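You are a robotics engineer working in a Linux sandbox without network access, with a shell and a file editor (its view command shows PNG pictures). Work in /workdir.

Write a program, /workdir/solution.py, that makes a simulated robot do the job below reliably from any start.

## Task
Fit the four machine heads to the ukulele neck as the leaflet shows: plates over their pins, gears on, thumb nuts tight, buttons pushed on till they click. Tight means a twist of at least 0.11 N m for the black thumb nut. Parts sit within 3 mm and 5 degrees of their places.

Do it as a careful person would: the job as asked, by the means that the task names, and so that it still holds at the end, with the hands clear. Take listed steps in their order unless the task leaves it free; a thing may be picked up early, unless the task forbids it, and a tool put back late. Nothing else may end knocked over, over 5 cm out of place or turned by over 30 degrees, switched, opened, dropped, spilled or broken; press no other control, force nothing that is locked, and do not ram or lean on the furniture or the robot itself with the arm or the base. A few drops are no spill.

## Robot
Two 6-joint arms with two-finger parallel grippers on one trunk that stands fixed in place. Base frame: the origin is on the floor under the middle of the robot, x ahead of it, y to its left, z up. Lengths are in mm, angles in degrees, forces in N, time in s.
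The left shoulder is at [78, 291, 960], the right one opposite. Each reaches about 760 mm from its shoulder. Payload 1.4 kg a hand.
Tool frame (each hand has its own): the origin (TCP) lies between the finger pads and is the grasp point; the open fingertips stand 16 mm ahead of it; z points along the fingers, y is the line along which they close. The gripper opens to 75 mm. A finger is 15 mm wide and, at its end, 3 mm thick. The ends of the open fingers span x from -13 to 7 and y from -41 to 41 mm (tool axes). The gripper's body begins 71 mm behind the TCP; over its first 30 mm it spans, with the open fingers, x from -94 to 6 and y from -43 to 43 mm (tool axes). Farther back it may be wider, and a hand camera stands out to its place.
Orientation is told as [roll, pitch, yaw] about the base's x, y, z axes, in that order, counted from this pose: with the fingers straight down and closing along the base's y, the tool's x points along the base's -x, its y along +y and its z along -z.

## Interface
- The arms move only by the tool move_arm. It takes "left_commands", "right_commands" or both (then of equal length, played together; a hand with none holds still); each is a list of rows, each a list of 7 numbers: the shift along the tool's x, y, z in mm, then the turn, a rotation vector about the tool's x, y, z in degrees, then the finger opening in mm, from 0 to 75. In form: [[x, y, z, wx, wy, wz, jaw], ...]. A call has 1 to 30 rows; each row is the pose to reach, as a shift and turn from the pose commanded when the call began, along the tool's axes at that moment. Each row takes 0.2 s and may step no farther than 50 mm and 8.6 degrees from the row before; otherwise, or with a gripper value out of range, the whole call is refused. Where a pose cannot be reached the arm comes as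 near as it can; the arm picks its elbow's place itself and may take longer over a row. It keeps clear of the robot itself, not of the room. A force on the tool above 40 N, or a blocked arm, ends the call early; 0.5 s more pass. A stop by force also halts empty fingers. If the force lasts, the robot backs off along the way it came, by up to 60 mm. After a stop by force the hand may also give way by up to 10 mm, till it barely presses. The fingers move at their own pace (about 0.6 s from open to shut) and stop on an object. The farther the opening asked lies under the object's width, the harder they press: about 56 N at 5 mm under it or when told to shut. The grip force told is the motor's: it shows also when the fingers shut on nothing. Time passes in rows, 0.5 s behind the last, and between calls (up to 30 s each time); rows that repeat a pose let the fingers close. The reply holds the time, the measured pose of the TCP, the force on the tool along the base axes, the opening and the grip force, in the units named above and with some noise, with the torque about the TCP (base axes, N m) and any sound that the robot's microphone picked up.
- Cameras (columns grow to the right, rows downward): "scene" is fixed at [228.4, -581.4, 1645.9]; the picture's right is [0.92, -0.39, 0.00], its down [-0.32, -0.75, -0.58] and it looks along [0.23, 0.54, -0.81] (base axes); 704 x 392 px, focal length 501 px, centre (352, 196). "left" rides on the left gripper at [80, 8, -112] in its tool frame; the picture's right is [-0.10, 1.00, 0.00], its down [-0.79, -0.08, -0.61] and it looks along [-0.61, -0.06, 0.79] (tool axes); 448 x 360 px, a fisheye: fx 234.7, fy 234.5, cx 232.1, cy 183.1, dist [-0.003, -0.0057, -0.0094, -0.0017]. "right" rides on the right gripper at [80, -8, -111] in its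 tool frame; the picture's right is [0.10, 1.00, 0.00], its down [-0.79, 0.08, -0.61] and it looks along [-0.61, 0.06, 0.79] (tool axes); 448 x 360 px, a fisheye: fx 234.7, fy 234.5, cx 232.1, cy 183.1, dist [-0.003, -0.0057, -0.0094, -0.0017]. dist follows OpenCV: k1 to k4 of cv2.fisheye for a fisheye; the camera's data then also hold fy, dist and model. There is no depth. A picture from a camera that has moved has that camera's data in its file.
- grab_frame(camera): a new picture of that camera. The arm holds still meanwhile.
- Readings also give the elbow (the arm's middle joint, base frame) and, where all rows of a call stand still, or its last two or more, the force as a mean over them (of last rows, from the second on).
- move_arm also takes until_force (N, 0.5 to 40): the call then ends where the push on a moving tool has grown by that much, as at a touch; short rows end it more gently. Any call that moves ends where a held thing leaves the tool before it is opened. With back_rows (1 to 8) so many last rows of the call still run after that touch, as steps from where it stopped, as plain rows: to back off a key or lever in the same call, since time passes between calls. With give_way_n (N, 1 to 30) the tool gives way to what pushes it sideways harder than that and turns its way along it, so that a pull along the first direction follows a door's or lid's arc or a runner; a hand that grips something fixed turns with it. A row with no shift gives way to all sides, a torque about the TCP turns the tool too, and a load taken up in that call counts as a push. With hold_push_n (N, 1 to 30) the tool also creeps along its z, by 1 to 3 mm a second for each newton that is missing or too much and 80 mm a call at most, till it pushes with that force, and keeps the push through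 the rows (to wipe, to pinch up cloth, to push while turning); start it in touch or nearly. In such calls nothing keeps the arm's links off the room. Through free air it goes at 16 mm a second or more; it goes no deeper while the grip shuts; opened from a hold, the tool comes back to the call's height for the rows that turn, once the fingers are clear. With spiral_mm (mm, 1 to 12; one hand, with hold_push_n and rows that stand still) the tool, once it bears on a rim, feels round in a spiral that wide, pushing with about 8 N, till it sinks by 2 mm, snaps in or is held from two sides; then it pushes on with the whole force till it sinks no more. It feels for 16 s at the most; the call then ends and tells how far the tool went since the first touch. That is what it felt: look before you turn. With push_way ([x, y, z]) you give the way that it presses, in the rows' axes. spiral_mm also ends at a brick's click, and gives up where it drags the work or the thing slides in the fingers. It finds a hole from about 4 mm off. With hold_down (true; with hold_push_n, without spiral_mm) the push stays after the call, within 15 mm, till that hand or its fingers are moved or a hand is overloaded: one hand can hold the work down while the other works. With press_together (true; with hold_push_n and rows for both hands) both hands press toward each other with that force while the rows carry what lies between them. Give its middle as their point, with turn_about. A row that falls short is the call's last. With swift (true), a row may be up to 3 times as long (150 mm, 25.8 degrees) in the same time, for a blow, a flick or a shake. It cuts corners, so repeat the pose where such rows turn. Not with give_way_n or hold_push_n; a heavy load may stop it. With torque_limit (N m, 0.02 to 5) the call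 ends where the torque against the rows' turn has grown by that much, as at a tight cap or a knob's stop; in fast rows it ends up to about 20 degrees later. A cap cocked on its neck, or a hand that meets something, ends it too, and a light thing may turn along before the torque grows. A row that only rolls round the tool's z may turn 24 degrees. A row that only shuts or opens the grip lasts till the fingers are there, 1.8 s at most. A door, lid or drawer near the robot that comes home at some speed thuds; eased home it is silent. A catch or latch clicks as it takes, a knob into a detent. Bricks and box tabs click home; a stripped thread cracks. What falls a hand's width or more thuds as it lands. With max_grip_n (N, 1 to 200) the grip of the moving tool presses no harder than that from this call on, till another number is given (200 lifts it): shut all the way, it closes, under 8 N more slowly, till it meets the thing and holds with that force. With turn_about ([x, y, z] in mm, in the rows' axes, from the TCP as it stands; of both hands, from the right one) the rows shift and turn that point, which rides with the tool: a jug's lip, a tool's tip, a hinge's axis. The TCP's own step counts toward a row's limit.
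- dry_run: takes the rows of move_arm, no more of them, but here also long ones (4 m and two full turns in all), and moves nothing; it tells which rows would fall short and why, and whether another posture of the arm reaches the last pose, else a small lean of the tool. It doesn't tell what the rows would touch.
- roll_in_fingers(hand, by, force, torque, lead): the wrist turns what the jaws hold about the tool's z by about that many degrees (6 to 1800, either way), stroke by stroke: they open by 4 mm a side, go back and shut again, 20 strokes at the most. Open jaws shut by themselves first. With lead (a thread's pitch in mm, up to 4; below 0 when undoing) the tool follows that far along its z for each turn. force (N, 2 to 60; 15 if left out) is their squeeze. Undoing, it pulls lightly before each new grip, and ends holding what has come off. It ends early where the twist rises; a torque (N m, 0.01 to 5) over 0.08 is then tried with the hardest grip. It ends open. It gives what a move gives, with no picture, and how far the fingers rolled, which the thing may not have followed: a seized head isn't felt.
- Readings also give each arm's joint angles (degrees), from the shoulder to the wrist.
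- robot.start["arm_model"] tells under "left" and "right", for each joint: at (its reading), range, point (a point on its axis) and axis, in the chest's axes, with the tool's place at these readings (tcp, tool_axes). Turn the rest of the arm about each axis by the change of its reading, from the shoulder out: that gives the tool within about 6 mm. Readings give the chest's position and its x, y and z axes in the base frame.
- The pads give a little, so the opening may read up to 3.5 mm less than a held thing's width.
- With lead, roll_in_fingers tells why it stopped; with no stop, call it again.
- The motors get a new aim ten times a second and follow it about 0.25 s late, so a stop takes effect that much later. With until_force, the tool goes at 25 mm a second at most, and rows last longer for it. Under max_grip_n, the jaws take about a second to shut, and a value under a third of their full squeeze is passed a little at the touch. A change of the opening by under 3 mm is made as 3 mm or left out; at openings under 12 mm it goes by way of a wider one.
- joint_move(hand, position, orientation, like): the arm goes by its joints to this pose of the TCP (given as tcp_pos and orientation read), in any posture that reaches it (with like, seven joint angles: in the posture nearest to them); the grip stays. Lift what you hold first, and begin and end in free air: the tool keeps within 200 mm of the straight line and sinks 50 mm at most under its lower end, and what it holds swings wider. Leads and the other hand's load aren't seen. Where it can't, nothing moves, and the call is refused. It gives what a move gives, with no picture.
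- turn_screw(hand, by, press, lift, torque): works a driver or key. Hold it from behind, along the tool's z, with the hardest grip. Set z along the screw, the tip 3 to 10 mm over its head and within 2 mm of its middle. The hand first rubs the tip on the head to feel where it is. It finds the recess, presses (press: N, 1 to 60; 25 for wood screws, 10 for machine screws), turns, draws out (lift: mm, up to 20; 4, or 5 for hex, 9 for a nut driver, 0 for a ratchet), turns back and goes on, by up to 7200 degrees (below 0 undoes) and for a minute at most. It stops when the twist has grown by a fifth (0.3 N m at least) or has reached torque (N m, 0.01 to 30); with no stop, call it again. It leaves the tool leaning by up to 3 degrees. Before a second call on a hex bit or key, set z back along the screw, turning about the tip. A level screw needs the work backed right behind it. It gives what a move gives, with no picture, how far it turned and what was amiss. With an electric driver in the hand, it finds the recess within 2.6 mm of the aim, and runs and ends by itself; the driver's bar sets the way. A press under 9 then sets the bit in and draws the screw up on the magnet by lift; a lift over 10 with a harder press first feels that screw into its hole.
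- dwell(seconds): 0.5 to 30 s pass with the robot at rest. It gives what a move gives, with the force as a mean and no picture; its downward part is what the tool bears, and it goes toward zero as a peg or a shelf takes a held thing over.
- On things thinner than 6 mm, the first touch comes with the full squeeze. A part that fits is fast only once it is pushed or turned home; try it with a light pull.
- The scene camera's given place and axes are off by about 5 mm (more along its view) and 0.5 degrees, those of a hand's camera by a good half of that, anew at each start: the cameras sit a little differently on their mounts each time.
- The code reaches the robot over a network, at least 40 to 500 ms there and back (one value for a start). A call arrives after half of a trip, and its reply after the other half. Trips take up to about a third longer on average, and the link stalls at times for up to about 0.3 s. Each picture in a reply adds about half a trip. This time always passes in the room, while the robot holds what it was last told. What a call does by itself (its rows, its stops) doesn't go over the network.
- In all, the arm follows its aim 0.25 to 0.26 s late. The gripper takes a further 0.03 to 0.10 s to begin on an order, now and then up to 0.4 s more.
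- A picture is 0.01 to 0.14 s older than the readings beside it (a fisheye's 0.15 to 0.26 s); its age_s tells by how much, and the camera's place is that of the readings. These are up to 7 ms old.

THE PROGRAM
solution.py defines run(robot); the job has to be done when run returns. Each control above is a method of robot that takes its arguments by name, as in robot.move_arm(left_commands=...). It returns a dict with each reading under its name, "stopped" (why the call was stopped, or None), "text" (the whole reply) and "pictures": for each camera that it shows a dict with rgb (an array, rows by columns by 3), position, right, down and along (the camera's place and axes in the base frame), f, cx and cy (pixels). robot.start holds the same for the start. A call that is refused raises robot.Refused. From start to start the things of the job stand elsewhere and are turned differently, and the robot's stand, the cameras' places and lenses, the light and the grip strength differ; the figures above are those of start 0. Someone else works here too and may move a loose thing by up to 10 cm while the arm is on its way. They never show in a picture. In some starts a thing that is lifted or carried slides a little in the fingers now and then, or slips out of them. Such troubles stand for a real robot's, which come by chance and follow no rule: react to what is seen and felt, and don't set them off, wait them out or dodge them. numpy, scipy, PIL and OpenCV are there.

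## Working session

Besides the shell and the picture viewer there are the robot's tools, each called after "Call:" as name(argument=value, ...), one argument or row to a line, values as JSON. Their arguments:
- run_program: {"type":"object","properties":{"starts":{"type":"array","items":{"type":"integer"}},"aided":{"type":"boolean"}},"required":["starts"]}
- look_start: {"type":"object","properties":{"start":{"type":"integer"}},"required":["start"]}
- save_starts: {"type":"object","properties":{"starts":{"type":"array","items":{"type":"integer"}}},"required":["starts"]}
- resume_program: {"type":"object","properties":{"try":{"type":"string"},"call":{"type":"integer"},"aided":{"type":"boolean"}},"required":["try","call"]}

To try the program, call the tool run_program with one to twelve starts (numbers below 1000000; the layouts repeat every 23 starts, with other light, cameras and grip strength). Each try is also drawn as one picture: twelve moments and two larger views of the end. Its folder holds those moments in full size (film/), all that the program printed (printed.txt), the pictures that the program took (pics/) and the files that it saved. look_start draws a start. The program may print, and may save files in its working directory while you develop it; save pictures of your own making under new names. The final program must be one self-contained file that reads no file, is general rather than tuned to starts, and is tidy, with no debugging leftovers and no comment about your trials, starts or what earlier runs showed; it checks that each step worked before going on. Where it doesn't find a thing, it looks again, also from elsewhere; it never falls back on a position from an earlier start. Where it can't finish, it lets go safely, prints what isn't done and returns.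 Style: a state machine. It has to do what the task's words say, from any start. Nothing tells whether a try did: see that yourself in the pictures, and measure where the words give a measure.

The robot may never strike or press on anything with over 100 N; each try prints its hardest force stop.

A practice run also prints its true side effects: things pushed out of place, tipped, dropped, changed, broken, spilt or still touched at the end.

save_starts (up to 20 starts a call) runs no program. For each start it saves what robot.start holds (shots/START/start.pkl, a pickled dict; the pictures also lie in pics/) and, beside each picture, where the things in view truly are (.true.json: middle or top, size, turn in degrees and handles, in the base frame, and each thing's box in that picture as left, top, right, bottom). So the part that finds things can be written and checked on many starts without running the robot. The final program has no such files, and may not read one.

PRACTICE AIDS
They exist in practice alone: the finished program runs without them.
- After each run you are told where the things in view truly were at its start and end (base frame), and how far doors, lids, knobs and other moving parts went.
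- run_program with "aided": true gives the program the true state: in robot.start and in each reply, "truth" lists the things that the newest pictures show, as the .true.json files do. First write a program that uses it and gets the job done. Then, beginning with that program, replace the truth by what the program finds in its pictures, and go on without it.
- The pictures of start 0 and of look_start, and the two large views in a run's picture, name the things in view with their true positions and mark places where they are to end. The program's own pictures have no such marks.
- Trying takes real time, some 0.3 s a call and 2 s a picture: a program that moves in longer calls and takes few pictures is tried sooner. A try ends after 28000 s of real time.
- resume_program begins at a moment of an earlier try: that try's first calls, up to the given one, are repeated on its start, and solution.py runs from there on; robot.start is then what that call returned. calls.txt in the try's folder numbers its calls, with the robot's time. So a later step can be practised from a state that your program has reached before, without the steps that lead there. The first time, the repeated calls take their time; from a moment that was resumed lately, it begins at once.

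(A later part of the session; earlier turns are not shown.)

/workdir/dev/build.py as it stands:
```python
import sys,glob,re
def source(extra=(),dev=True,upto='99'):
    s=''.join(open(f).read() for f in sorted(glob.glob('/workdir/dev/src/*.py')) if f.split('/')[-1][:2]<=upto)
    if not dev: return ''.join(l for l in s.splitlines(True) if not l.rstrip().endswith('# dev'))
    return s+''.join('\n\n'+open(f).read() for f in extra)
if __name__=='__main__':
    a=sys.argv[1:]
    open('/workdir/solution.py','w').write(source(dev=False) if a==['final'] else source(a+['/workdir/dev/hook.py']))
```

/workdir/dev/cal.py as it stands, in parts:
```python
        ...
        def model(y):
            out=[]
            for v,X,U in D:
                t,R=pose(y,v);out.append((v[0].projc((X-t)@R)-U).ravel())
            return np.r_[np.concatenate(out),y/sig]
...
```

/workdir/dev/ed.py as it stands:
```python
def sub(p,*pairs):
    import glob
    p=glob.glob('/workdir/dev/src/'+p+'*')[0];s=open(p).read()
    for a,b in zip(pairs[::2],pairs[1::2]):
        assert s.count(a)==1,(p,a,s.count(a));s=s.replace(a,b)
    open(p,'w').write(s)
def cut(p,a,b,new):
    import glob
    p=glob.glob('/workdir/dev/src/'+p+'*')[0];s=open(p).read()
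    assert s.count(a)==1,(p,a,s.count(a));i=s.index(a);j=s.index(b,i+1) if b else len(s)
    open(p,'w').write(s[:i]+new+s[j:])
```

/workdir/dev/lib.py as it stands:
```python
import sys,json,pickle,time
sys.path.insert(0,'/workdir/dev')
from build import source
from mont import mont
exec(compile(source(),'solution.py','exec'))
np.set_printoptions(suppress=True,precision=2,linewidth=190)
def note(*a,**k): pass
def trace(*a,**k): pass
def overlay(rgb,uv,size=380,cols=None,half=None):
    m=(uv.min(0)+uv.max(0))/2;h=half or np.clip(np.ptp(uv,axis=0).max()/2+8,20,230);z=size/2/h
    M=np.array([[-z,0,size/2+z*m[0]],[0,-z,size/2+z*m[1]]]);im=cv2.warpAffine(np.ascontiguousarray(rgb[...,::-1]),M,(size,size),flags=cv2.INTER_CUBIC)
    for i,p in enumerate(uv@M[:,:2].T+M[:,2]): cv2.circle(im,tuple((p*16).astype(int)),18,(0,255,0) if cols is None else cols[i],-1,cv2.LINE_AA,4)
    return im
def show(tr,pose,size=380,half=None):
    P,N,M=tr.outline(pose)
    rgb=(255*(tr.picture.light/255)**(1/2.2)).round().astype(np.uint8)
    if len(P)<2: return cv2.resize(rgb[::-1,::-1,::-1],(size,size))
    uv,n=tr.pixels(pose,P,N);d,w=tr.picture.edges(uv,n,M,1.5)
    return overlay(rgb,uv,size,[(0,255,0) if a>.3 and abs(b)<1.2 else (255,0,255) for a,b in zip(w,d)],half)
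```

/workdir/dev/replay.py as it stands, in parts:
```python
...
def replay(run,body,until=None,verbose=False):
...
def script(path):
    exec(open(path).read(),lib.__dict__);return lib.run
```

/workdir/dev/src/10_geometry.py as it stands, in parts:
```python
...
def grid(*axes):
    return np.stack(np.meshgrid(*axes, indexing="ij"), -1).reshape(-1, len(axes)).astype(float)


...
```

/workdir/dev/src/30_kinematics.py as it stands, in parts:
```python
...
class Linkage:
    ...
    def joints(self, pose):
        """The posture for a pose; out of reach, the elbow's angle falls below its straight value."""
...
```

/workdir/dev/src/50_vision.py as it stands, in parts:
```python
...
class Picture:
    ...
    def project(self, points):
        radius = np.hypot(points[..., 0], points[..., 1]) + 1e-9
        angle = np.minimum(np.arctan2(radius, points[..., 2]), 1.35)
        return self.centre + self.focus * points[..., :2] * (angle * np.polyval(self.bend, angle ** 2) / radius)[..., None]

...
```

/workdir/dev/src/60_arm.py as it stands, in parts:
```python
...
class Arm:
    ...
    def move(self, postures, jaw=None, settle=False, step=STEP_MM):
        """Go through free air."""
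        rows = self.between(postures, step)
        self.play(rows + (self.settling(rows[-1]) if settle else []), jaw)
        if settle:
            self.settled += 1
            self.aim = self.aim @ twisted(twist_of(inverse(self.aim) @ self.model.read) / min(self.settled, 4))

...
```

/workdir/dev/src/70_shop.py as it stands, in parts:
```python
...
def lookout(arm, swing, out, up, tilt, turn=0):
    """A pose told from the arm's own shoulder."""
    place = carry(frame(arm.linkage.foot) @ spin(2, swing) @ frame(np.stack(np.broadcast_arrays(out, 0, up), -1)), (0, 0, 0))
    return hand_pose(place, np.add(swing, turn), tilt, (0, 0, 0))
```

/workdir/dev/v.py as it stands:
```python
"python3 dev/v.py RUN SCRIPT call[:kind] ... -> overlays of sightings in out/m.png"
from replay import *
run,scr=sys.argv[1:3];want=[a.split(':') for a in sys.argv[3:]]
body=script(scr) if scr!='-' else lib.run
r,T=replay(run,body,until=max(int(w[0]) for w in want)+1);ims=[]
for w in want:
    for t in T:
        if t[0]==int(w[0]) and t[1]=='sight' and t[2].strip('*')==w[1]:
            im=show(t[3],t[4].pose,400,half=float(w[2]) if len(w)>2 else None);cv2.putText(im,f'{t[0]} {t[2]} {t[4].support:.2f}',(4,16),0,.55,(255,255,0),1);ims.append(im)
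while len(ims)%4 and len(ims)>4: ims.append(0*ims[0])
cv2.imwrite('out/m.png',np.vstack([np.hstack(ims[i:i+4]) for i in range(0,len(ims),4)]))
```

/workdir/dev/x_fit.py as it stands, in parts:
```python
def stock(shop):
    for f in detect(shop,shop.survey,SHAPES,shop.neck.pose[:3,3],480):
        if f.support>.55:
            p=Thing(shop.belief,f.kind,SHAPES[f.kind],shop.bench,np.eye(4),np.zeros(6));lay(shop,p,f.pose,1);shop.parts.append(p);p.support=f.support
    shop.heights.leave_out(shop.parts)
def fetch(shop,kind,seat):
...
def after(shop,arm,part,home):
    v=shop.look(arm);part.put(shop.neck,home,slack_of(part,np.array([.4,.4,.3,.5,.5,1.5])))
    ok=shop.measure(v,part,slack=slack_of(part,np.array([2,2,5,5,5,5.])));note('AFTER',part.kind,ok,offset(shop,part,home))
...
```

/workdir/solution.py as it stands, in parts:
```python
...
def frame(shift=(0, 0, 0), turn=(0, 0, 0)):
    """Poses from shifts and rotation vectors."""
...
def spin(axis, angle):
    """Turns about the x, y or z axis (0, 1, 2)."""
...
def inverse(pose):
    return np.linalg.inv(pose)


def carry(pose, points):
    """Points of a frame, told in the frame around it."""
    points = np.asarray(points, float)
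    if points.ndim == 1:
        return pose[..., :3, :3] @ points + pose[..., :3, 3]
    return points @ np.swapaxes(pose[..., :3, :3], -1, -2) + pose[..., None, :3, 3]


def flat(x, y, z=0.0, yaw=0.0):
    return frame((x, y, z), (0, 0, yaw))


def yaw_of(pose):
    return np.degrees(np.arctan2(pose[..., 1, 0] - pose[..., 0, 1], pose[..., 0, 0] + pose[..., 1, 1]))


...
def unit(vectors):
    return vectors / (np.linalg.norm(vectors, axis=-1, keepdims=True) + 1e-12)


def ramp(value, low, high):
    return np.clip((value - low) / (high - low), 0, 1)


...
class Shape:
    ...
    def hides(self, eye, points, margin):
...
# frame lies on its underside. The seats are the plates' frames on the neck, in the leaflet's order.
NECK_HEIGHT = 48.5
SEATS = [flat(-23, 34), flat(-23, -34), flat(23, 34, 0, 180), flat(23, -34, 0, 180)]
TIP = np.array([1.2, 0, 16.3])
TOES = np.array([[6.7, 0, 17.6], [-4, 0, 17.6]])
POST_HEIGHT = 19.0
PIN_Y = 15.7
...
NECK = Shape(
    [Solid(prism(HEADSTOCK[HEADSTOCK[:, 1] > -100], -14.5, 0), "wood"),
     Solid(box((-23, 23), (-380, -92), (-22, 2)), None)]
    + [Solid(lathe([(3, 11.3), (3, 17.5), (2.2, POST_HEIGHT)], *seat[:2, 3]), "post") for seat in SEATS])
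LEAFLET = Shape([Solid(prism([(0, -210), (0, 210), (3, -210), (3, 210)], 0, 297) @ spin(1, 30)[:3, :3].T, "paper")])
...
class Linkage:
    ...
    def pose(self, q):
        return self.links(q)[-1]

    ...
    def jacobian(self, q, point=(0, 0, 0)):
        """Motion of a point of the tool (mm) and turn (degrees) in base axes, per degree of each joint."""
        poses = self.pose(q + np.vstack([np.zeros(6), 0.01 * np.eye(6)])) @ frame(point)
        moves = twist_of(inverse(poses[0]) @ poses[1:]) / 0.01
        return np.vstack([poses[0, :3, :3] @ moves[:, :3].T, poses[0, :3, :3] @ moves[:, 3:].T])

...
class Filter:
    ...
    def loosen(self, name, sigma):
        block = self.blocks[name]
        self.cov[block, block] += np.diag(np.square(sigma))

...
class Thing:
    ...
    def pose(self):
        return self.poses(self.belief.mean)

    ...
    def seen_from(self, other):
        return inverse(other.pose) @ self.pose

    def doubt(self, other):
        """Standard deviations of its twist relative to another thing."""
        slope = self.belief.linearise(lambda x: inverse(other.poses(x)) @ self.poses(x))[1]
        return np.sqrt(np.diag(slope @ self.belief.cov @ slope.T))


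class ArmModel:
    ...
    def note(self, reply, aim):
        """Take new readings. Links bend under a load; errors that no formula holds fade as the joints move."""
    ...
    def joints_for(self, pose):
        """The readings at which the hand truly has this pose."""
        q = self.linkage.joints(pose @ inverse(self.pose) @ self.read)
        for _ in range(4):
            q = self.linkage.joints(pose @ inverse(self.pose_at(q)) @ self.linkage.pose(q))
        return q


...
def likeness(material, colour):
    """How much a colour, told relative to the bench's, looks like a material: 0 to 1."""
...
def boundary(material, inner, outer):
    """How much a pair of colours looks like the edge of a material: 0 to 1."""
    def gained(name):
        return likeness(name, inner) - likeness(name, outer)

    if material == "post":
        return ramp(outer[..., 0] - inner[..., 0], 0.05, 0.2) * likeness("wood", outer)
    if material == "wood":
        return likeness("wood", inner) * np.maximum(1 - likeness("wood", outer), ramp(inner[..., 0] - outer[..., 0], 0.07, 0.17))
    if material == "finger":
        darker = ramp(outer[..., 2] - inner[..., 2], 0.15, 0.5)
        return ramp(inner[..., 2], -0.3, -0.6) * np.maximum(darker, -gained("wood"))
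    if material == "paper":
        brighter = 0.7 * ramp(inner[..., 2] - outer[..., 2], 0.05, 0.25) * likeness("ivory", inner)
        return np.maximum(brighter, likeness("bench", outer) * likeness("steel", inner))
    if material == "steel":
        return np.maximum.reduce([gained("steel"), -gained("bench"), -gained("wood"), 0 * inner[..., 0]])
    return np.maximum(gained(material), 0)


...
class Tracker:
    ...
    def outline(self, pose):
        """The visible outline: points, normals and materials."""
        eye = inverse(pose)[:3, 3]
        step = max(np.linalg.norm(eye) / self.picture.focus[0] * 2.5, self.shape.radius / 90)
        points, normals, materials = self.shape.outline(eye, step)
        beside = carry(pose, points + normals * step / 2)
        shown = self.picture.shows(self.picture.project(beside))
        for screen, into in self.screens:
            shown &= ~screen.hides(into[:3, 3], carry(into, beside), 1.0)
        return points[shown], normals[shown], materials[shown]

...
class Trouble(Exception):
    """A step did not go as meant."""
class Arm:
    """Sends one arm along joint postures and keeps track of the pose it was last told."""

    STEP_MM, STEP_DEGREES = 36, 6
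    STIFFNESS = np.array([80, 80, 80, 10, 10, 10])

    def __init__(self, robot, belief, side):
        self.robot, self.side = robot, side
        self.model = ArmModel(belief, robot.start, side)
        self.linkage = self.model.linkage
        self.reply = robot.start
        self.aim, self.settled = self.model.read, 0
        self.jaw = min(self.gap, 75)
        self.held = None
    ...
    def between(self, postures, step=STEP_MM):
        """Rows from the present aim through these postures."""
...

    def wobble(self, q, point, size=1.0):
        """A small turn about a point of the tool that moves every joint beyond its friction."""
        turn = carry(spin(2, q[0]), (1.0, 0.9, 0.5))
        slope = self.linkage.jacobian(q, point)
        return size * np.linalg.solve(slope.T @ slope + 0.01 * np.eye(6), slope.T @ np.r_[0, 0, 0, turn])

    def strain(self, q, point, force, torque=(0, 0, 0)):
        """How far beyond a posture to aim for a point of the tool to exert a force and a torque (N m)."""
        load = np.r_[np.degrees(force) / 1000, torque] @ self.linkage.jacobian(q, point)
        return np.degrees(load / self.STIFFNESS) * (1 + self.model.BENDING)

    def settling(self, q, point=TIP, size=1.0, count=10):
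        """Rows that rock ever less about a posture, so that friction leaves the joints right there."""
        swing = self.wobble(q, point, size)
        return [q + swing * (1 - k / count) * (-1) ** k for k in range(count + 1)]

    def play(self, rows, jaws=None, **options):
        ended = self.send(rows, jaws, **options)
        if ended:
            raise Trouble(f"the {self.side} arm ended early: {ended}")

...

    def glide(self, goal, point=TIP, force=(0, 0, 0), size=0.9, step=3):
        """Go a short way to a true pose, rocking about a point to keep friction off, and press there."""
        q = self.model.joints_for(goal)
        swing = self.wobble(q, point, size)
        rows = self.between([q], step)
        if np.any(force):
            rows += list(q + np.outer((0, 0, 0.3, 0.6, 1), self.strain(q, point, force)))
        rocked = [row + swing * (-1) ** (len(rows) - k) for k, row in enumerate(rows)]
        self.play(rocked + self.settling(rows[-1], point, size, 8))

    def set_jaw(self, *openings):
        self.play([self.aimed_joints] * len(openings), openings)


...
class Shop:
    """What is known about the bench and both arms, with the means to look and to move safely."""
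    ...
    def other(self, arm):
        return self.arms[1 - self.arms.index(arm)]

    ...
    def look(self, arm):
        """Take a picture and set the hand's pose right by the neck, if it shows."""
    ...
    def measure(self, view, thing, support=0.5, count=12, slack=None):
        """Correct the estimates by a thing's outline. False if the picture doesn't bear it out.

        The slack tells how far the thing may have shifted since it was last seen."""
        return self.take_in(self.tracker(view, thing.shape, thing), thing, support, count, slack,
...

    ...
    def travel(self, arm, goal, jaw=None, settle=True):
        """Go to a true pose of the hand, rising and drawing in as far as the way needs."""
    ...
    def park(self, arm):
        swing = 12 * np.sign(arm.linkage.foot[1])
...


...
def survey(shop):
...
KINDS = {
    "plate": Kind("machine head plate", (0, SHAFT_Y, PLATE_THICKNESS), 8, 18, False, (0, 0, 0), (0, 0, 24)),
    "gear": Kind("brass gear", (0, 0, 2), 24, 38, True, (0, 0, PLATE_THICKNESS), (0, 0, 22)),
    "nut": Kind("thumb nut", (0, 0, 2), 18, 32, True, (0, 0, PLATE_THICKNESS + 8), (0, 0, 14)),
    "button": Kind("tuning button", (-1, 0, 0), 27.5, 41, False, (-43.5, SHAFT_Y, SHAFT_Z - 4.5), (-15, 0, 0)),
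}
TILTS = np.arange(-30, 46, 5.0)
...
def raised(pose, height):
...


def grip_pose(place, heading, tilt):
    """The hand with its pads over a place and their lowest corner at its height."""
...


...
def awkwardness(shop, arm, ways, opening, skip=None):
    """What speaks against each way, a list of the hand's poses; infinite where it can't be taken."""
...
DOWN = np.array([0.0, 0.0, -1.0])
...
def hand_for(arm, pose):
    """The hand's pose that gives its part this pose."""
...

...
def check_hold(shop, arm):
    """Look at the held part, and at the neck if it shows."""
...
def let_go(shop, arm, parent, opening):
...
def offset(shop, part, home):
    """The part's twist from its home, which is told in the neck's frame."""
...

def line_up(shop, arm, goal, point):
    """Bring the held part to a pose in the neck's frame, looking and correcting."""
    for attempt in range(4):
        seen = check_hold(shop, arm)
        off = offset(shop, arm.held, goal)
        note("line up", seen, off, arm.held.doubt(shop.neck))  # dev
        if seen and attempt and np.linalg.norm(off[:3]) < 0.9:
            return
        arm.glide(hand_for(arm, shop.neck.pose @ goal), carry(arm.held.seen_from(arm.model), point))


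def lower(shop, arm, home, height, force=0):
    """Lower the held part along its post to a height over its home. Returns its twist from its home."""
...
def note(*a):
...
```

```bash
cd /workdir && python3 - <<'E'
import sys; sys.path.insert(0,'dev')
from ed import *
sub('20','NECK_HEIGHT = 48.5','NECK_HEIGHT = 49.8','POST_HEIGHT = 19.0','POST_HEIGHT = 17.8\nTHREAD_TOP = 16.6','-100], -14.5, 0)','-100], -15.7, -1.2)','(-22, 2)','(-23, 1)','[(3, 11.3), (3, 17.5),','[(3, 10.1), (3, 16.3),')
sub('50','''            shown &= ~screen.hides(into[:3, 3], carry(into, beside), 1.0)''','''            shown &= ~screen.hides(into[:3, 3], carry(into, beside - 3.5 * unit(beside)), 1.0)''',
'''        return np.maximum.reduce([gained("steel"), -gained("bench"), -gained("wood"), 0 * inner[..., 0]])''',
'''        on_grey = 0.6 * likeness("steel", outer) * ramp(np.abs(inner[..., 2] - outer[..., 2]), 0.08, 0.3)
        return np.maximum.reduce([gained("steel"), -gained("bench"), -gained("wood"), on_grey])''')
cut('60','    def wobble(self','    def strain','')
cut('60','    def settling','    def play','''    def settling(self, q, count=12):
        """Rows that rock ever less about a posture, so that friction leaves the joints right there."""
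        return [q + self.ROCKING * (1 - 0.8 * k / count) * (-1) ** k for k in range(count)] + [q]

''')
sub('60','''    STIFFNESS = np.array([80, 80, 80, 10, 10, 10])
''','''    STIFFNESS = np.array([80, 80, 80, 10, 10, 10])  # N m per radian
    ROCKING = np.array([-0.55, 1.0, -1.1, 1.1, -0.8, -0.75])
''')
cut('60','    def glide','    def set_jaw','''    def glide(self, goal, point=TIP, force=(0, 0, 0), torque=(0, 0, 0), step=3):
        """Go a short way to a true pose, rocking to keep friction off, and press there with a point."""
        q = self.model.joints_for(goal)
        rows = self.between([q], step)
        if np.any(force) or np.any(torque):
            rows += list(q + np.outer((0, 0, 0.3, 0.6, 1), self.strain(q, point, force, torque)))
        rocked = [row + self.ROCKING * (-1) ** (len(rows) - k) for k, row in enumerate(rows)]
        self.play(rocked + self.settling(rows[-1]))

    def exerted(self, point):
        """The force and the torque (N m) about a point of the tool that the motors' lag stands for."""
        slope = self.linkage.jacobian(self.model.q, point) * np.repeat([np.degrees(0.001), 1], 3)[:, None]
        return np.linalg.solve(slope.T, self.STIFFNESS * np.radians(self.model.lag)).reshape(2, 3)

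''')
sub('80','(0, 0, 24)','(0, 0, 22)','(0, 0, 22)),\n    "nut"','(0, 0, 20)),\n    "nut"','(0, 0, 14)','(0, 0, 12)')
sub('85','''    for attempt in range(4):
        seen = check_hold(shop, arm)
        off = offset(shop, arm.held, goal)
        note("line up", seen, off, arm.held.doubt(shop.neck))  # dev
        if seen and attempt and np.linalg.norm(off[:3]) < 0.9:
            return
        arm.glide(hand_for(arm, shop.neck.pose @ goal), carry(arm.held.seen_from(arm.model), point))
''','''    for attempt in range(4):
        seen = check_hold(shop, arm)
        off = offset(shop, arm.held, goal)
        note("line up", seen, off, arm.held.doubt(shop.neck))  # dev
        if seen and attempt and np.linalg.norm(off[:3]) < 1.5:
            return
        arm.glide(hand_for(arm, shop.neck.pose @ goal))
''','def line_up(shop, arm, goal, point):','def line_up(shop, arm, goal):')
E
cat > dev/src/87_nut.py <<'E'


# ---------------------------------------------------------------------------- turning the nuts

FINGERS_OVER_WORM = 13.5
TURN_STEP = 8


def turning_arc(shop, nut, seat):
    """The arm, the tilt and the headings, clockwise, with which a nut can be turned farthest at a time."""
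    headings = np.arange(200, -201, -TURN_STEP)
    hands = grip_pose(carry(shop.neck.pose @ seat, (0, 0, FINGERS_OVER_WORM)), headings, TILTS[:, None])
    arcs = []
    for arm in shop.arms:
        good = awkwardness(shop, arm, [hands, raised(hands, 25)], KINDS["nut"].opening, nut) < 7
        for tilt, row in zip(TILTS, good):
            ends = np.flatnonzero(np.diff(np.r_[0, row, 0])).reshape(-1, 2)
            for first, last in ends:
                trim = max(last - first - 21, 0) // 2
                arc = headings[first + trim:last - trim]
                arcs.append((len(arc) * TURN_STEP - 1.5 * abs(tilt - 5), arm, tilt, arc))
    if not arcs:
        raise Trouble("no hand can turn the nut")
    return max(arcs, key=lambda arc: arc[0])[1:]
E
cat > dev/x_nut.py <<'E'
def sounds(arm): return [v for k,v in arm.reply.items() if 'sound' in k or 'hear' in k or 'micro' in k]
def do_plate(shop,seat):
    arm,part,home=fetch(shop,'plate',seat)
    line_up(shop,arm,raised(home,22))
    lower(shop,arm,home,12);check_hold(shop,arm);lower(shop,arm,home,0,4)
    let_go(shop,arm,shop.neck,14);after(shop,arm,part,home)
def do_gear(shop,seat):
    arm,part,home=fetch(shop,'gear',seat)
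    line_up(shop,arm,raised(home,20))
    lower(shop,arm,home,11);lower(shop,arm,home,5,3)
    let_go(shop,arm,shop.neck,34);after(shop,arm,part,home)
def do_nut(shop,seat,strip=False):
    arm,part,home=fetch(shop,'nut',seat)
    line_up(shop,arm,raised(home,11))
    lower(shop,arm,home,6.6,3)
    let_go(shop,arm,shop.neck,28);after(shop,arm,part,raised(home,6.6))
    arm,tilt,arc=turning_arc(shop,part,SEATS[seat]);note('ARC',arm.side,tilt,arc[[0,-1]])
    shop.park(shop.other(arm))
    H=lambda z,h:grip_pose(carry(shop.neck.pose@SEATS[seat],(0,0,z)),h,tilt)
    def height():
        v=shop.look(arm);shop.belief.loosen(part,[0,0,1.5,0,0,0]);shop.measure(v,part);z=offset(shop,part,home);note('HEIGHT',z);return z[2]
    for h in (arc[-1],arc[0]):
        shop.travel(arm,H(40,h),29);z=height()
    tight=0
    for k in range(40):
        top=max(13.5,10+z+2.5)
        arm.glide(H(top,arc[0]));P=inverse(arm.pose)@shop.neck.pose@home@frame((0,0,top-8));P=P[:3,3]
        q=arm.model.joints_for(H(top,arc));q=q+np.array([arm.strain(a,P,2*DOWN) for a in q])
        arm.play([q[0]]*6+list(q[1:]),0,max_grip_n=15)
        w=arm.exerted(P);note('STROKE',k,'gap',arm.gap,arm.reply[arm.side+'_finger_force'],'exert',w.ravel(),'read',arm.reply[arm.side+'_wrist_torque'][2],'lag7',arm.model.lag[5],sounds(arm))
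        q=arm.model.joints_for(H(top+1,arc))
        arm.play([q[-1]]*3+list(q[::-1]),29,max_grip_n=200)
        if k%3==0 or abs(w[1,2])>.2: z=height()
        if abs(w[1,2])>.2: tight+=1
        if tight==2: break
    arm.glide(H(13.5,arc[4]));arm.set_jaw(20,0,0,0);h0=yaw_of(arm.pose@spin(1,180))
    for T in (.1,.2,.3,.2,.4,.5,.6,.7,.8,1.0)[:10 if strip else 3]:
        arm.glide(arm.pose,P,torque=(0,0,-T));note('TORQUE',T,arm.exerted(P).ravel(),arm.reply[arm.side+'_wrist_torque'][2],'turned',yaw_of(arm.pose@spin(1,180))-h0,sounds(arm))
    arm.glide(arm.pose);arm.set_jaw(29,29,29);arm.glide(raised(arm.pose,18),step=6);height()
def do_button(shop,seat):
    arm,part,home=fetch(shop,'button',seat)
    at=lambda x:hand_for(arm,shop.neck.pose@home@flat(x,0))
    line_up(shop,arm,home@flat(-14,0));way=(shop.neck.pose@home)[:3,0];P=carry(part.seen_from(arm.model),(9,0,4.5))
    arm.glide(at(-7));note('IN',offset(shop,part,home),arm.exerted(P).ravel());check_hold(shop,arm)
    for F in (2,4,7,10,14,18,22,26,30):
        x=offset(shop,part,home)[0]
        q=arm.model.joints_for(at(x));q=q+arm.strain(q,P,F*way);rows=arm.between([q],12)
        arm.play([r+arm.ROCKING*(-1)**(len(rows)-k) for k,r in enumerate(rows)]+arm.settling(q,8))
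        note('PUSH',F,offset(shop,part,home),arm.exerted(P).ravel(),arm.force,sounds(arm),arm.gap)
        if F in (4,14): check_hold(shop,arm)
        if 'click' in arm.reply['text']: note(arm.reply['text']);break
    arm.glide(arm.pose,step=12);check_hold(shop,arm);note('end',offset(shop,part,home))
    let_go(shop,arm,shop.neck,38);after(shop,arm,part,home)
def run(robot):
    shop=Shop(robot);survey(shop);stock(shop)
    do_plate(shop,0);do_plate(shop,2);do_gear(shop,0);do_gear(shop,2);do_nut(shop,0);do_nut(shop,2,True);do_button(shop,0);do_button(shop,2)
E
python3 dev/build.py dev/x_fit.py dev/x_nut.py && python3 -m pyflakes solution.py 2>&1 | head
```

```text
python3.13: No module named pyflakes
```

Call:
run_program(
  starts=[16],
)

```text
start 16: the program crashed; ended at 924 s after 283 calls; force stops 0; side effects: mh button2 is still touched; picture: runs/016_start16/film.png
truly, at the start (base frame, mm): machine head middle [363.0, -50.0, 746.0], turned -76.0 degrees; brass gear middle [251.0, -148.0, 744.0], turned -23.0 degrees; machine head middle [326.0, -129.0, 746.0], turned -92.0 degrees; brass gear middle [362.0, 30.0, 744.0], turned 28.0 degrees; machine head middle [269.0, -256.0, 746.0], turned -70.0 degrees; machine head middle [323.0, -339.0, 746.0], turned -66.0 degrees; brass gear middle [314.0, 179.0, 744.0], turned -84.0 degrees; black thumb nut middle [520.0, 162.0, 745.0], turned -112.0 degrees; tuning button middle [264.0, 141.0, 744.0], turned -50.0 degrees; black thumb nut middle [387.0, 144.0, 745.0], turned -149.0 degrees; tuning button middle [246.0, 82.0, 744.0], turned -130.0 degrees; black thumb nut middle [387.0, -232.0, 745.0], turned -15.0 degrees; tuning button middle [299.0, -19.0, 744.0], turned -92.0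 degrees; black thumb nut middle [320.0, 100.0, 745.0], turned 127.0 degrees; tuning button middle [277.0, -73.0, 744.0], turned -84.0 degrees; lamp jewel middle [302.0, 230.0, 751.0], turned -90.0 degrees
truly, at the end (base frame, mm): machine head middle [480.0, -5.0, 797.0], turned 91.0 degrees; brass gear middle [422.0, -6.0, 797.0], turned 81.0 degrees; machine head middle [411.0, -8.0, 797.0], turned -87.0 degrees; brass gear middle [362.0, 30.0, 744.0], turned 28.0 degrees; machine head middle [269.0, -256.0, 746.0], turned -70.0 degrees; machine head middle [323.0, -339.0, 746.0], turned -66.0 degrees; black thumb nut middle [520.0, 162.0, 745.0], turned -112.0 degrees; tuning button middle [264.0, 141.0, 744.0], turned -50.0 degrees; black thumb nut middle [422.0, -6.0, 811.0], turned -136.0 degrees; tuning button middle [246.0, 82.0, 744.0], turned -130.0 degrees; black thumb nut middle [387.0, -232.0, 745.0], turned -15.0 degrees; tuning button middle [370.0, -27.0, 799.0], turned -91.0 degrees; black thumb nut middle [468.0, -6.0, 811.0], turned 82.0 degrees; tuning button middle [277.0, -73.0, 744.0], turned -84.0 degrees; amplifier knob middle [354.0, 230.0, 748.0], turned -110.0 degrees; amplifier knob middle [406.0, 230.0, 748.0], turned -140.0 degrees
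cpu 43
Traceback (most recent call last):
  File "solution.py", line 1711, in run
    try: _run(_Rec(robot))
         ~~~~^^^^^^^^^^^^^
  File "solution.py", line 1683, in run
    do_plate(shop,0);do_plate(shop,2);do_gear(shop,0);do_gear(shop,2);do_nut(shop,0);do_nut(shop,2,True);do_button(shop,0);do_button(shop,2)
                                                                                                         ~~~~~~~~~^^^^^^^^
  File "solution.py", line 1675, in do_button
    arm.play([r+arm.ROCKING*(-1)**(len(rows)-k) for k,r in enumerate(rows)]+arm.settling(q,8))
    ~~~~~~~~^^^^^^^^^^^^^^^^^^^^^^^^^^^^^^^^^^^^^^^^^^^^^^^^^^^^^^^^^^^^^^^^^^^^^^^^^^^^^^^^^^
  File "solution.py", line 786, in play
    raise Trouble(f"the {self.side} arm ended early: {ended}")
<run_path>.Trouble: the right arm ended early: stopped in row 12 (right hand): the arm was blocked; the commanded pose is now the measured one
```

```bash
cd /workdir && awk '/PLAN/{f=1} f' $(ls -d runs/* | tail -1)/notes.txt | grep -v "see .* ok" | cut -c1-190 | head -170
```

```text
[58 t=184] PLAN plate 0 [ 327.77 -130.54  742.46] right 0.0 10.0 True 4.85 [426.27  -7.79 786.52] -0.52
[64 t=233] touch 0.79
[65 t=237] pick off [-0.76  0.17 -0.54 -0.16 -0.15  0.07]
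[66 t=239] gap 6.1 58.0
[69 t=246] line up True [-1.34 -0.57 10.8  -0.33  1.04  0.11] [0.44 0.27 0.5  0.47 0.48 0.28]
[71 t=251] line up True [-0.4  -0.44 -1.38 -0.02  0.06  0.16] [0.38 0.24 0.42 0.38 0.38 0.21]
[73 t=255] line up True [-0.71 -0.45 -2.06 -0.09  0.1  -0.03] [0.34 0.21 0.37 0.32 0.33 0.19]
[75 t=259] line up True [-0.63 -0.22 -1.12 -0.07  0.15  0.02] [0.31 0.19 0.35 0.29 0.29 0.16]
[76 t=264] lower 12 0 [-0.46  0.15 11.03  0.02 -0.04 -0.07] [-0.6  0.4 -0.7]
[78 t=270] lower 0 4 [-0.26 -0.19 -0.22 -0.09 -0.   -0.08] [ 0.  -0.1  3.5]
[81 t=276] AFTER plate True [ 0.05 -0.16  0.05 -0.07  0.63 -0.67]
[81 t=276] PLAN plate 2 [366.18 -51.38 742.51] left 180.0 10.0 True 18.08 [472.09  -7.32 786.59] 179.46
[88 t=304] touch -0.52
[89 t=308] pick off [ 0.18 -0.33 -0.11 -0.08  0.01 -0.14]
[90 t=310] gap 6.1 57.7
[94 t=323] line up True [ 0.68  0.74 12.35  0.38 -0.16 -0.48] [0.44 0.27 0.51 0.74 0.64 0.46]
[96 t=328] line up True [ 0.22 -0.47 -2.34  0.14 -0.28 -0.22] [0.36 0.21 0.44 0.61 0.5  0.35]
[98 t=332] line up True [ 0.7  -0.49 -2.65 -0.14 -0.26 -0.14] [0.33 0.2  0.38 0.53 0.43 0.29]
[100 t=336] line up True [ 0.33 -0.67 -2.21  0.03 -0.13 -0.08] [0.3  0.18 0.37 0.48 0.39 0.26]
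[102 t=345] lower 12 0 [ 0.48 -0.34  9.09 -0.08 -0.15 -0.06] [-1.   1.  -0.3]
[104 t=351] lower 0 4 [ 0.43 -0.25  0.91 -0.07 -0.04 -0.09] [ 1.9 -0.7  4.2]
[107 t=357] AFTER plate True [-0.39 -0.11  0.17  0.19 -0.52  0.69]
[107 t=357] PLAN gear 0 [ 252.97 -148.95  741.64] left 255.0 10.0 True 4.6 [425.38  -7.22 789.51] 104.61
[113 t=377] touch 0.88
[114 t=381] pick off [-0.56 -0.22 -0.37 -0.05 -0.13  0.03]
[115 t=383] gap 23.0 57.2
[119 t=394] line up True [-0.24  0.3  12.66  0.03 -0.09 -0.01] [0.49 0.3  0.53 0.8  0.81 0.28]
[121 t=399] line up True [-0.48 -0.21 -0.87 -0.11 -0.14 -0.14] [0.45 0.25 0.49 0.78 0.77 0.27]
[122 t=403] lower 11 0 [-0.62  0.36  9.76  0.08  0.06 -0.11] [-1.   0.3 -0.2]
[123 t=408] lower 5 3 [-0.29  0.91  3.45  0.07  0.14 -0.11] [ 0.1 -1.3  3.1]
[126 t=415] AFTER gear True [ 0.02 -0.04  0.05 -0.03  0.03  0.  ]
[126 t=415] PLAN gear 2 [317.78 179.65 741.55] left 30.0 15.0 True 5.45 [471.65  -7.8  789.36] -60.4
[131 t=431] touch -0.83
[132 t=436] pick off [-0.3   0.01  0.34  0.02  0.04  0.02]
[133 t=438] gap 22.6 57.0
[136 t=445] line up True [-2.86  0.62 11.77  0.08  0.66  0.33] [0.5  0.29 0.55 0.78 0.79 0.28]
[138 t=450] line up True [-0.78  0.84 -3.1  -0.14  0.15  0.27] [0.47 0.24 0.52 0.76 0.74 0.27]
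[140 t=455] line up True [-0.81  0.8  -0.72  0.1   0.25  0.18] [0.46 0.22 0.48 0.74 0.71 0.27]
[141 t=459] lower 11 0 [ 2.39  0.55 16.82  0.02 -0.59  0.01] [0.1 0.4 1.7]
[142 t=464] lower 5 3 [ 2.4  -0.67 16.61  0.1  -0.81 -0.18] [-0.6  0.   7.9]
[145 t=471]   see gear NO sup 0.00 n 37 sur 0.0 [ 0.  0.  0. -0. -0. -0.]
[145 t=471] AFTER gear False [ 0.  0.  0.  0.  0. -0.]
[145 t=471] PLAN nut 0 [390.83 143.8  742.76] left 0.0 10.0 True 4.6 [425.8   -7.48 797.52] -0.52
[150 t=487] touch -0.07
[151 t=491] pick off [ 0.84  0.27  0.37 -0.15  0.17 -0.03]
[152 t=493] gap 15.6 58.4
[155 t=500] line up True [ 0.55  0.21 12.39  0.12  0.23 -0.03] [0.49 0.34 0.52 0.82 0.84 0.27]
[157 t=505] line up True [0.62 0.63 0.62 0.08 0.23 0.12] [0.46 0.28 0.48 0.82 0.83 0.27]
[158 t=510] lower 6.6 3 [ 1.37 -0.31  8.99 -0.16 -0.13 -0.01] [-0.6  0.2  3.2]
[161 t=517] AFTER nut True [-0.15 -0.02 -0.1  -0.   -0.03 -0.  ]
[161 t=517] ARC right 0.0 [120 -48]
[164 t=529]   see nut NO sup 0.15 n 41 sur 2.0 [-0.28  0.03 -2.71 -0.02 -0.11  0.03]
[164 t=529] HEIGHT [-0.15 -0.02  6.5  -0.   -0.03 -0.  ]
[167 t=540] HEIGHT [-0.09  0.05  6.23 -0.   -0.01 -0.  ]
[170 t=552] STROKE 0 gap 16.8 16.6 exert [-4.75 -3.39 -1.97  0.95 -1.17 -0.31] read 0.01 lag7 0.48 []
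[173 t=559]   see nut NO sup 0.38 n 47 sur 0.8 [ 0.07  0.08 -1.18  0.03 -0.04 -0.02]
[173 t=559] HEIGHT [-0.11  0.04  6.1   0.   -0.02  0.  ]
[176 t=571] STROKE 1 gap 17.3 11.2 exert [-11.59  -7.62  -3.41   2.15  -2.91  -0.61] read 0.04 lag7 0.53 []
[179 t=577]   see nut NO sup 0.26 n 47 sur 0.7 [ 0.07  0.05 -1.39 -0.03  0.05 -0.02]
[179 t=577] HEIGHT [-0.13  0.03  6.07  0.01 -0.03  0.  ]
[182 t=589] TORQUE 0.1 [-0.5  -0.71 -0.1   0.17 -0.14  0.04] 0.01 turned -0.7 []
[183 t=594] TORQUE 0.2 [ 2.89  2.44  0.67 -0.64  0.77 -0.17] 0.0 turned -1.79 []
[184 t=598] TORQUE 0.3 [ 0.72  0.15 -0.02 -0.08  0.2  -0.03] 0.05 turned -3.68 []
[188 t=608] HEIGHT [-0.06  0.05  4.86  0.03 -0.05  0.  ]
[188 t=608] PLAN nut 2 [325.02  99.47 742.2 ] right 0.0 10.0 True 5.12 [471.87  -7.83 797.  ] -15.52
[194 t=627] touch -0.08
[195 t=632] pick off [-0.45  0.52 -0.79 -0.07 -0.01  0.01]
[196 t=634] gap 16.5 55.1
[199 t=641] line up True [ 1.61  0.19 13.85  0.16  0.2  -0.35] [0.46 0.29 0.52 0.82 0.84 0.27]
[201 t=646] line up True [ 0.3   0.97  0.62  0.19  0.16 -0.11] [0.42 0.23 0.48 0.81 0.83 0.25]
[202 t=651] lower 6.6 3 [-0.13 -0.04  5.89 -0.17  0.11 -0.09] [1.5 0.7 3.4]
[205 t=657] AFTER nut True [ 0.05 -0.25 -0.07  0.02  0.03  0.  ]
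[205 t=657] ARC right 15.0 [120 -48]
[207 t=663] HEIGHT [ 0.11 -0.24  5.37  0.07  0.07 -0.  ]
[210 t=674] HEIGHT [ 0.11 -0.18  6.03  0.    0.08 -0.  ]
[213 t=686] STROKE 0 gap 16.3 16.2 exert [ 8.96  7.5   1.55 -2.06  2.47 -0.35] read 0.02 lag7 0.2 []
[216 t=693] HEIGHT [ 0.06 -0.15  5.45 -0.07  0.02 -0.  ]
[219 t=704] STROKE 1 gap 16.8 13.0 exert [11.21  9.62  2.75 -2.6   3.1  -0.48] read 0.0 lag7 0.45 []
[222 t=711] HEIGHT [ 0.02 -0.13  4.68 -0.14 -0.03 -0.  ]
[225 t=723] TORQUE 0.1 [-1.84 -1.65 -0.4   0.43 -0.49 -0.02] 0.0 turned -0.6 []
[226 t=728] TORQUE 0.2 [-3.93 -3.06 -0.76  0.79 -1.05 -0.08] 0.02 turned -1.77 []
[227 t=732] TORQUE 0.3 [ 2.9   1.6   0.75 -0.5   0.79  0.06] -0.01 turned -3.66 []
[228 t=737] TORQUE 0.2 [-4.37 -3.22 -0.88  0.84 -1.17 -0.11] 0.0 turned -4.73 []
[229 t=742] TORQUE 0.4 [-7.01 -5.38 -1.33  1.39 -1.86 -0.12] 0.01 turned -7.29 []
[230 t=746] TORQUE 0.5 [ 8.39  4.4   1.73 -1.3   2.24  0.09] 0.06 turned -9.9 []
[231 t=751] TORQUE 0.6 [ 3.06  0.66  0.76 -0.31  0.82  0.02] 0.02 turned -13.28 []
[232 t=756] TORQUE 0.7 [ 3.19  0.68  0.57 -0.34  0.83  0.04] 0.0 turned -17.44 []
[233 t=761] TORQUE 0.8 [ 8.22  3.79  1.8  -1.23  2.17  0.13] 0.0 turned -22.3 []
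[234 t=766] TORQUE 1.0 [ 5.65  1.86  1.01 -0.71  1.47  0.07] 0.02 turned -28.35 []
[238 t=775] HEIGHT [ 0.05 -0.12  5.46 -0.18 -0.08  0.  ]
[238 t=775] PLAN button 0 [302.17 -19.17 741.93] right 0.0 0.0 True 5.87 [382.44 -23.99 789.19] -0.52
[240 t=782] button yaw -2.22 -109.84 0.79
[240 t=782] PLAN button 0 [301.96 -20.37 741.93] left 0.0 10.0 True 4.6 [382.44 -23.99 789.19] -0.52
[244 t=797] button yaw -109.84 -1.65 0.69
[244 t=797] PLAN button 0 [301.27 -21.13 741.93] right 0.0 0.0 True 5.87 [382.42 -24.02 789.19] -0.51
[247 t=810] button yaw -1.65 -109.52 0.85
[247 t=810] PLAN button 0 [301.89 -20.49 741.93] left 0.0 10.0 True 4.6 [382.42 -24.02 789.19] -0.51
[251 t=825] button yaw -109.52 -2.51 0.73
[251 t=825] PLAN button 0 [301.53 -20.86 741.92] right 0.0 0.0 True 5.87 [382.41 -24.02 789.19] -0.51
[254 t=839] button yaw -2.51 -109.49 0.87
[254 t=839] PLAN button 0 [301.49 -20.08 741.92] left 0.0 10.0 True 4.6 [382.41 -24.02 789.19] -0.51
[258 t=853] button yaw -109.49 -1.54 0.73
[258 t=853] PLAN button 0 [301.61 -20.76 741.9 ] right 0.0 0.0 True 5.87 [382.42 -24.03 789.16] -0.5
[261 t=867] button yaw -1.54 -3.94 0.85
[264 t=877] touch -0.36
[265 t=881] pick off [ 0.11  0.15 -0.17 -0.12 -0.08  0.01]
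[266 t=883] gap 26.0 56.5
[269 t=889] line up True [-0.91 -0.62 12.08  0.21 -0.86  0.21] [0.49 0.36 0.62 0.79 0.79 0.98]
[271 t=894] line up True [-0.    0.99  1.21  0.3  -0.6  -0.17] [0.45 0.35 0.59 0.77 0.75 0.81]
[273 t=899] line up True [-0.22  0.45  0.21  0.13 -0.35  0.04] [0.43 0.33 0.57 0.74 0.72 0.71]
[274 t=903] IN [-8.83 -0.07  0.16 -0.07  0.35  0.14] [-0.15 -0.3  -0.11  0.08 -0.1  -0.03]
[276 t=907] PUSH 2 [-8.06 -1.04  0.83 -0.15 -0.29 -0.26] [ 3.77  1.59 -0.1  -0.36  0.49  0.08] [-0.5  0.9 -0.8] [] 26.0
[277 t=910] PUSH 4 [-7.7  -2.03  0.62 -0.38 -0.04 -0.05] [ 4.04  0.29 -0.24  0.    0.02  0.  ] [-2.5  0.5 -0.2] [] 26.0
[279 t=914] PUSH 7 [-8.36 -1.77  1.25 -0.25 -0.15 -0.13] [ 9.57  2.06 -0.13 -0.48  0.66  0.08] [-4.6  1.3  0.4] [] 26.0
[280 t=917] PUSH 10 [-8.49 -2.48  0.4  -0.32  0.   -0.32] [13.91  3.26  0.31 -0.79  0.99  0.15] [-12.7  -2.5   0.1] [] 26.0
[281 t=920] PUSH 14 [-8.32 -3.08  1.64 -0.41 -0.08 -0.19] [17.83  3.31 -0.11 -0.78  0.98  0.12] [-12.1  -0.4   1.9] [] 26.0
```

```bash
cd /workdir
cat dev/x_fit.py dev/x_nut.py > dev/x_all.py; python3 dev/v.py 016 dev/x_all.py 161:nut:35 164:nut:35 207:nut:35 222:nut:35 263:button:35 273:button:45 275:button:45 278:button:45
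```

```text
replay: end 279
```

View /workdir/out/m.png

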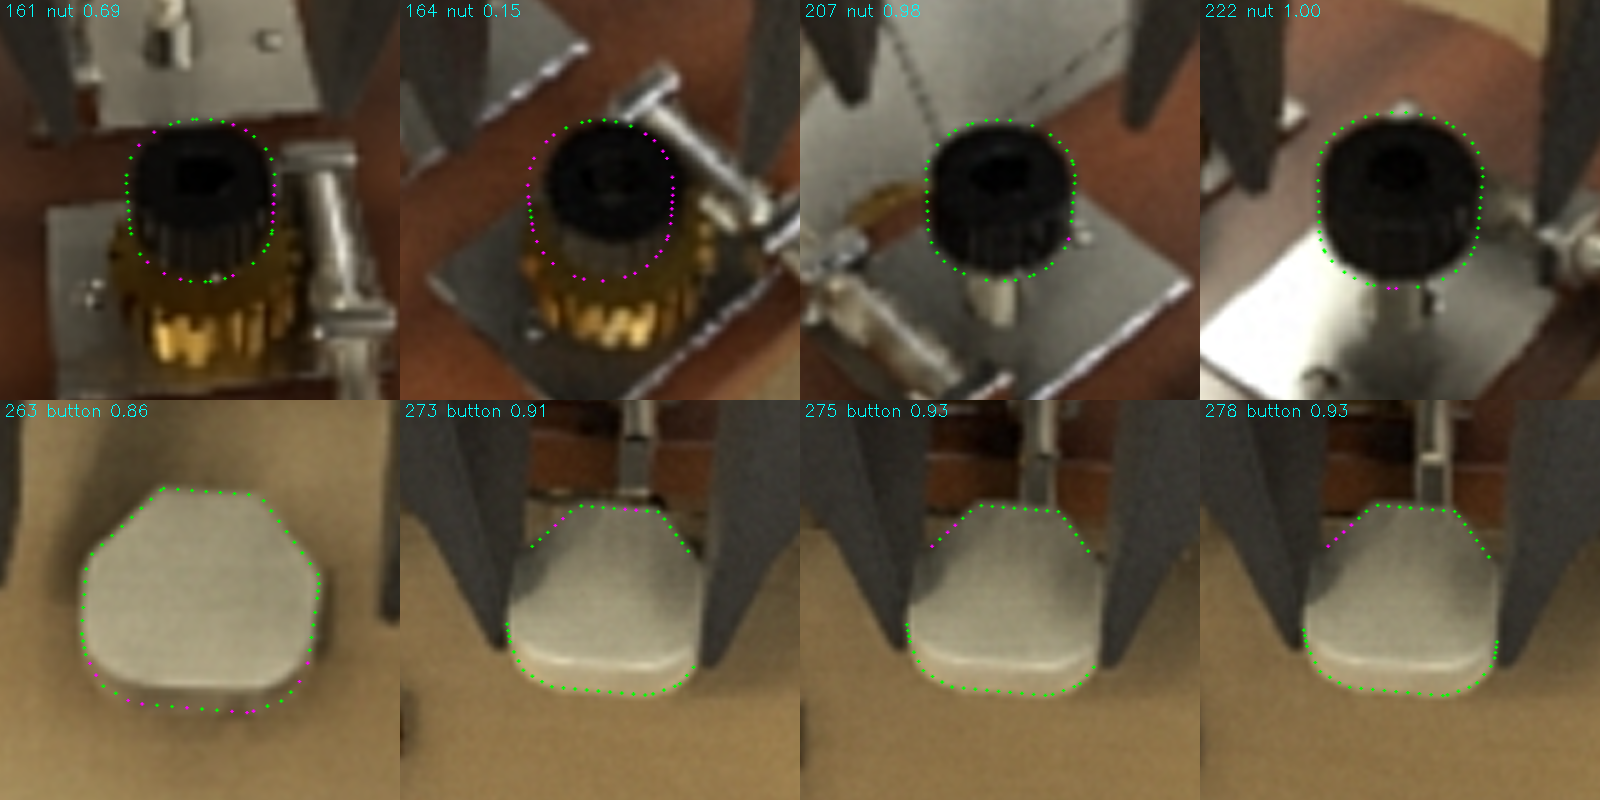

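```bash
cd /workdir && python3 - <<'E'
import sys; sys.path.insert(0,'dev')
from ed import *
import json,pickle
th={}
for t in json.load(open('shots/16/pics/000_scene.true.json'))['things']: th[t['name']]=t['size']
print(th)
s,L=pickle.load(open('runs/016_start16/log.pkl','rb'));print(L[-1][2]['text'][:900]);print(L[-2][2]['t'],L[-1][2]['t'],len(L[-1][1]['right_commands']))
E
cat > dev/x_dith.py <<'E'
def run(robot):
    shop=Shop(robot);rng=np.random.default_rng(0);D=[]
    def wob(arm,q,size):
        turn=carry(spin(2,q[0]),(1.0,.9,.5));S=arm.linkage.jacobian(q,TIP)
        return size*np.linalg.solve(S.T@S+.01*np.eye(6),S.T@np.r_[0,0,0,turn])
    DB=np.array([.3,.6,.5,.5,.35,.45]);SG=np.array([-1,1,-1,1,-1,-1])
    des={'w8':lambda a,q:[wob(a,q,.9)*(1-k/8)*(-1)**k for k in range(8)],
     'w16':lambda a,q:[wob(a,q,.9)*(1-.85*k/16)*(-1)**k for k in range(16)],
     'u12':lambda a,q:[a.ROCKING*(1-.8*k/12)*(-1)**k for k in range(12)],
     'geo16':lambda a,q:[wob(a,q,1.)*.88**k*(-1)**k for k in range(16)],
     'slow':lambda a,q:[SG*DB*(1.7-1.1*k/9)*(-1)**k for k in range(9) for _ in range(2)],
     'same':lambda a,q:[DB*(2.2-1.6*k/14)*(-1)**k for k in range(14)],
     'big':lambda a,q:[SG*DB*np.array([1,1,1.3,1.5,1.5,1.3])*(2.2-1.7*k/18)*(-1)**k for k in range(18)]}
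    for arm in shop.arms[::-1]:
      way=-np.sign(arm.linkage.foot[1]);shop.park(shop.other(arm))
      for out,tilt,turn in ((440,10,-30),(540,28,-25)):
        G=lookout(arm,way*25,out,-70,tilt,way*turn);arm.move([arm.linkage.joints(raised(G,40))],20,settle=True)
        for rep in range(2):
          for name,f in des.items():
            P=frame(rng.uniform(-15,15,3))@G;bias=0
            for k,dz in enumerate((12,0,0,-8)):
                q=arm.linkage.joints(raised(P,dz));a=q+bias
                arm.play(arm.between([a],5)[:9]+[a+d for d in f(arm,q)]+[a]) if k else (arm.move([a]),arm.play([a+d for d in f(arm,q)]+[a]))
                got=arm.linkage.joints(arm.model.read);bias=a-got
                D.append((arm.side,out,name,k,bias,carry(arm.model.read,TIP)-carry(raised(P,dz),TIP)))
    _pickle.dump(D,open('D.pkl','wb'))
E
python3 dev/build.py dev/x_dith.py
cat > dev/t4.py <<'E'
from replay import *
r,T=replay('016',script('dev/x_all.py'),until=264)
ims=[]
for t in T:
    if t[1]=='sight' and t[2].startswith('button') and t[0] in (261,263):
        pic=t[3].picture;pose=t[4].pose;s=np.arange(-20,20,.05)
        P=grid(s[::-1],s[::-1],[9.]);uv=pic.project(carry(pose,P)).reshape(800,800,2).astype(np.float32)
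        rgb=(255*(pic.light/255)**(1/2.2)).round().astype(np.uint8)
        im=cv2.remap(rgb[...,::-1].copy(),uv,None,cv2.INTER_CUBIC);im=cv2.normalize(im,None,0,255,cv2.NORM_MINMAX)
        for k in range(0,800,100): im[k,::3]=im[::3,k]=(0,0,255)
        ims.append(im)
cv2.imwrite('out/m.png',np.hstack(ims))
E
python3 dev/t4.py
```

```text
{'machine head': [44.0, 13.0, 56.0], 'brass gear': [24.0, 23.0, 8.0], 'black thumb nut': [18.0, 18.0, 10.0], 'tuning button': [27.0, 9.0, 27.0], 'lamp jewel': [21.0, 21.0, 22.0]}
t: 924.2
left_tcp_pos: [287.9, 346.7, 1009.2]
left_orientation: [-1.8, 1.9, 13.9]
left_force: [-0.7, -0.2, 0.7]
left_wrist_torque: [0.0, 0.01, -0.01]
left_finger_gap: 40.6
left_finger_force: 0.0
left_joint angles: [-13.0, 2.8, 0.0, 95.5, 83.5, 88.2, 0.9]
left_elbow: [92.0, 307.0, 1224.0]
right_tcp_pos: [365.2, -29.0, 813.1]
right_orientation: [-2.2, 4.9, -0.5]
right_force: [0.0, -0.4, -0.2]
right_wrist_torque: [0.03, 0.03, 0.02]
right_finger_gap: 26.0
right_finger_force: 56.6
right_joint angles: [37.3, 50.6, 0.0, 71.4, 63.2, 88.7, 37.6]
right_elbow: [237.9, -164.1, 1128.0]
right joints allow a turn about the tool's z of: [80.0, -160.0]
chest position: [0.0, 0.1, 960.0]
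chest axes: [[1.0, 0.0, 0.0], [0.0, 1.0, 0.0], [0.0, 0.0, 1.0]]
stops so far: 1
stopped in row 12 (right hand): the arm was blocked; the commanded pose is now the measured one
919.9 924.2 12
replay: end 264
```

Call:
run_program(
  starts=[3],
)

```text
start 3: the program ran to its end; ended at 1020 s after 286 calls; force stops 0; side effects: none; picture: runs/017_start3/film.png
truly, at the start (base frame, mm): machine head middle [406.0, -42.0, 746.0], turned -55.0 degrees; brass gear middle [400.0, 129.0, 744.0], turned 0.0 degrees; machine head middle [376.0, -141.0, 746.0], turned -90.0 degrees; brass gear middle [558.0, 210.0, 744.0], turned -89.0 degrees; machine head middle [384.0, -223.0, 746.0], turned -87.0 degrees; brass gear middle [390.0, 210.0, 744.0], turned -102.0 degrees; machine head middle [422.0, -307.0, 746.0], turned -124.0 degrees; brass gear middle [624.0, 241.0, 744.0], turned 13.0 degrees; black thumb nut middle [329.0, 214.0, 745.0], turned 167.0 degrees; tuning button middle [300.0, 161.0, 744.0], turned -77.0 degrees; black thumb nut middle [507.0, 192.0, 745.0], turned 100.0 degrees; tuning button middle [286.0, 101.0, 744.0], turned -103.0 degrees; black thumb nut middle [386.0, 39.0, 745.0], turned -121.0 degrees; tuning button middle [277.0, 16.0, 744.0], turned -83.0 degrees; black thumb nut middle [453.0, -133.0, 745.0], turned -9.0 degrees; tuning button middle [281.0, -68.0, 744.0], turned -82.0 degrees
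truly, at the end (base frame, mm): machine head middle [406.0, -42.0, 746.0], turned -55.0 degrees; brass gear middle [400.0, 129.0, 744.0], turned 0.0 degrees; machine head middle [376.0, -141.0, 746.0], turned -90.0 degrees; brass gear middle [558.0, 210.0, 744.0], turned -89.0 degrees; machine head middle [384.0, -223.0, 746.0], turned -87.0 degrees; brass gear middle [390.0, 210.0, 744.0], turned -102.0 degrees; machine head middle [422.0, -307.0, 746.0], turned -124.0 degrees; brass gear middle [624.0, 241.0, 744.0], turned 13.0 degrees; black thumb nut middle [329.0, 214.0, 745.0], turned 167.0 degrees; tuning button middle [300.0, 161.0, 744.0], turned -77.0 degrees; black thumb nut middle [507.0, 192.0, 745.0], turned 100.0 degrees; tuning button middle [286.0, 101.0, 744.0], turned -103.0 degrees; black thumb nut middle [386.0, 39.0, 745.0], turned -121.0 degrees; tuning button middle [277.0, 16.0, 744.0], turned -83.0 degrees; black thumb nut middle [453.0, -133.0, 745.0], turned -9.0 degrees; tuning button middle [281.0, -68.0, 744.0], turned -82.0 degrees
cpu 1
```

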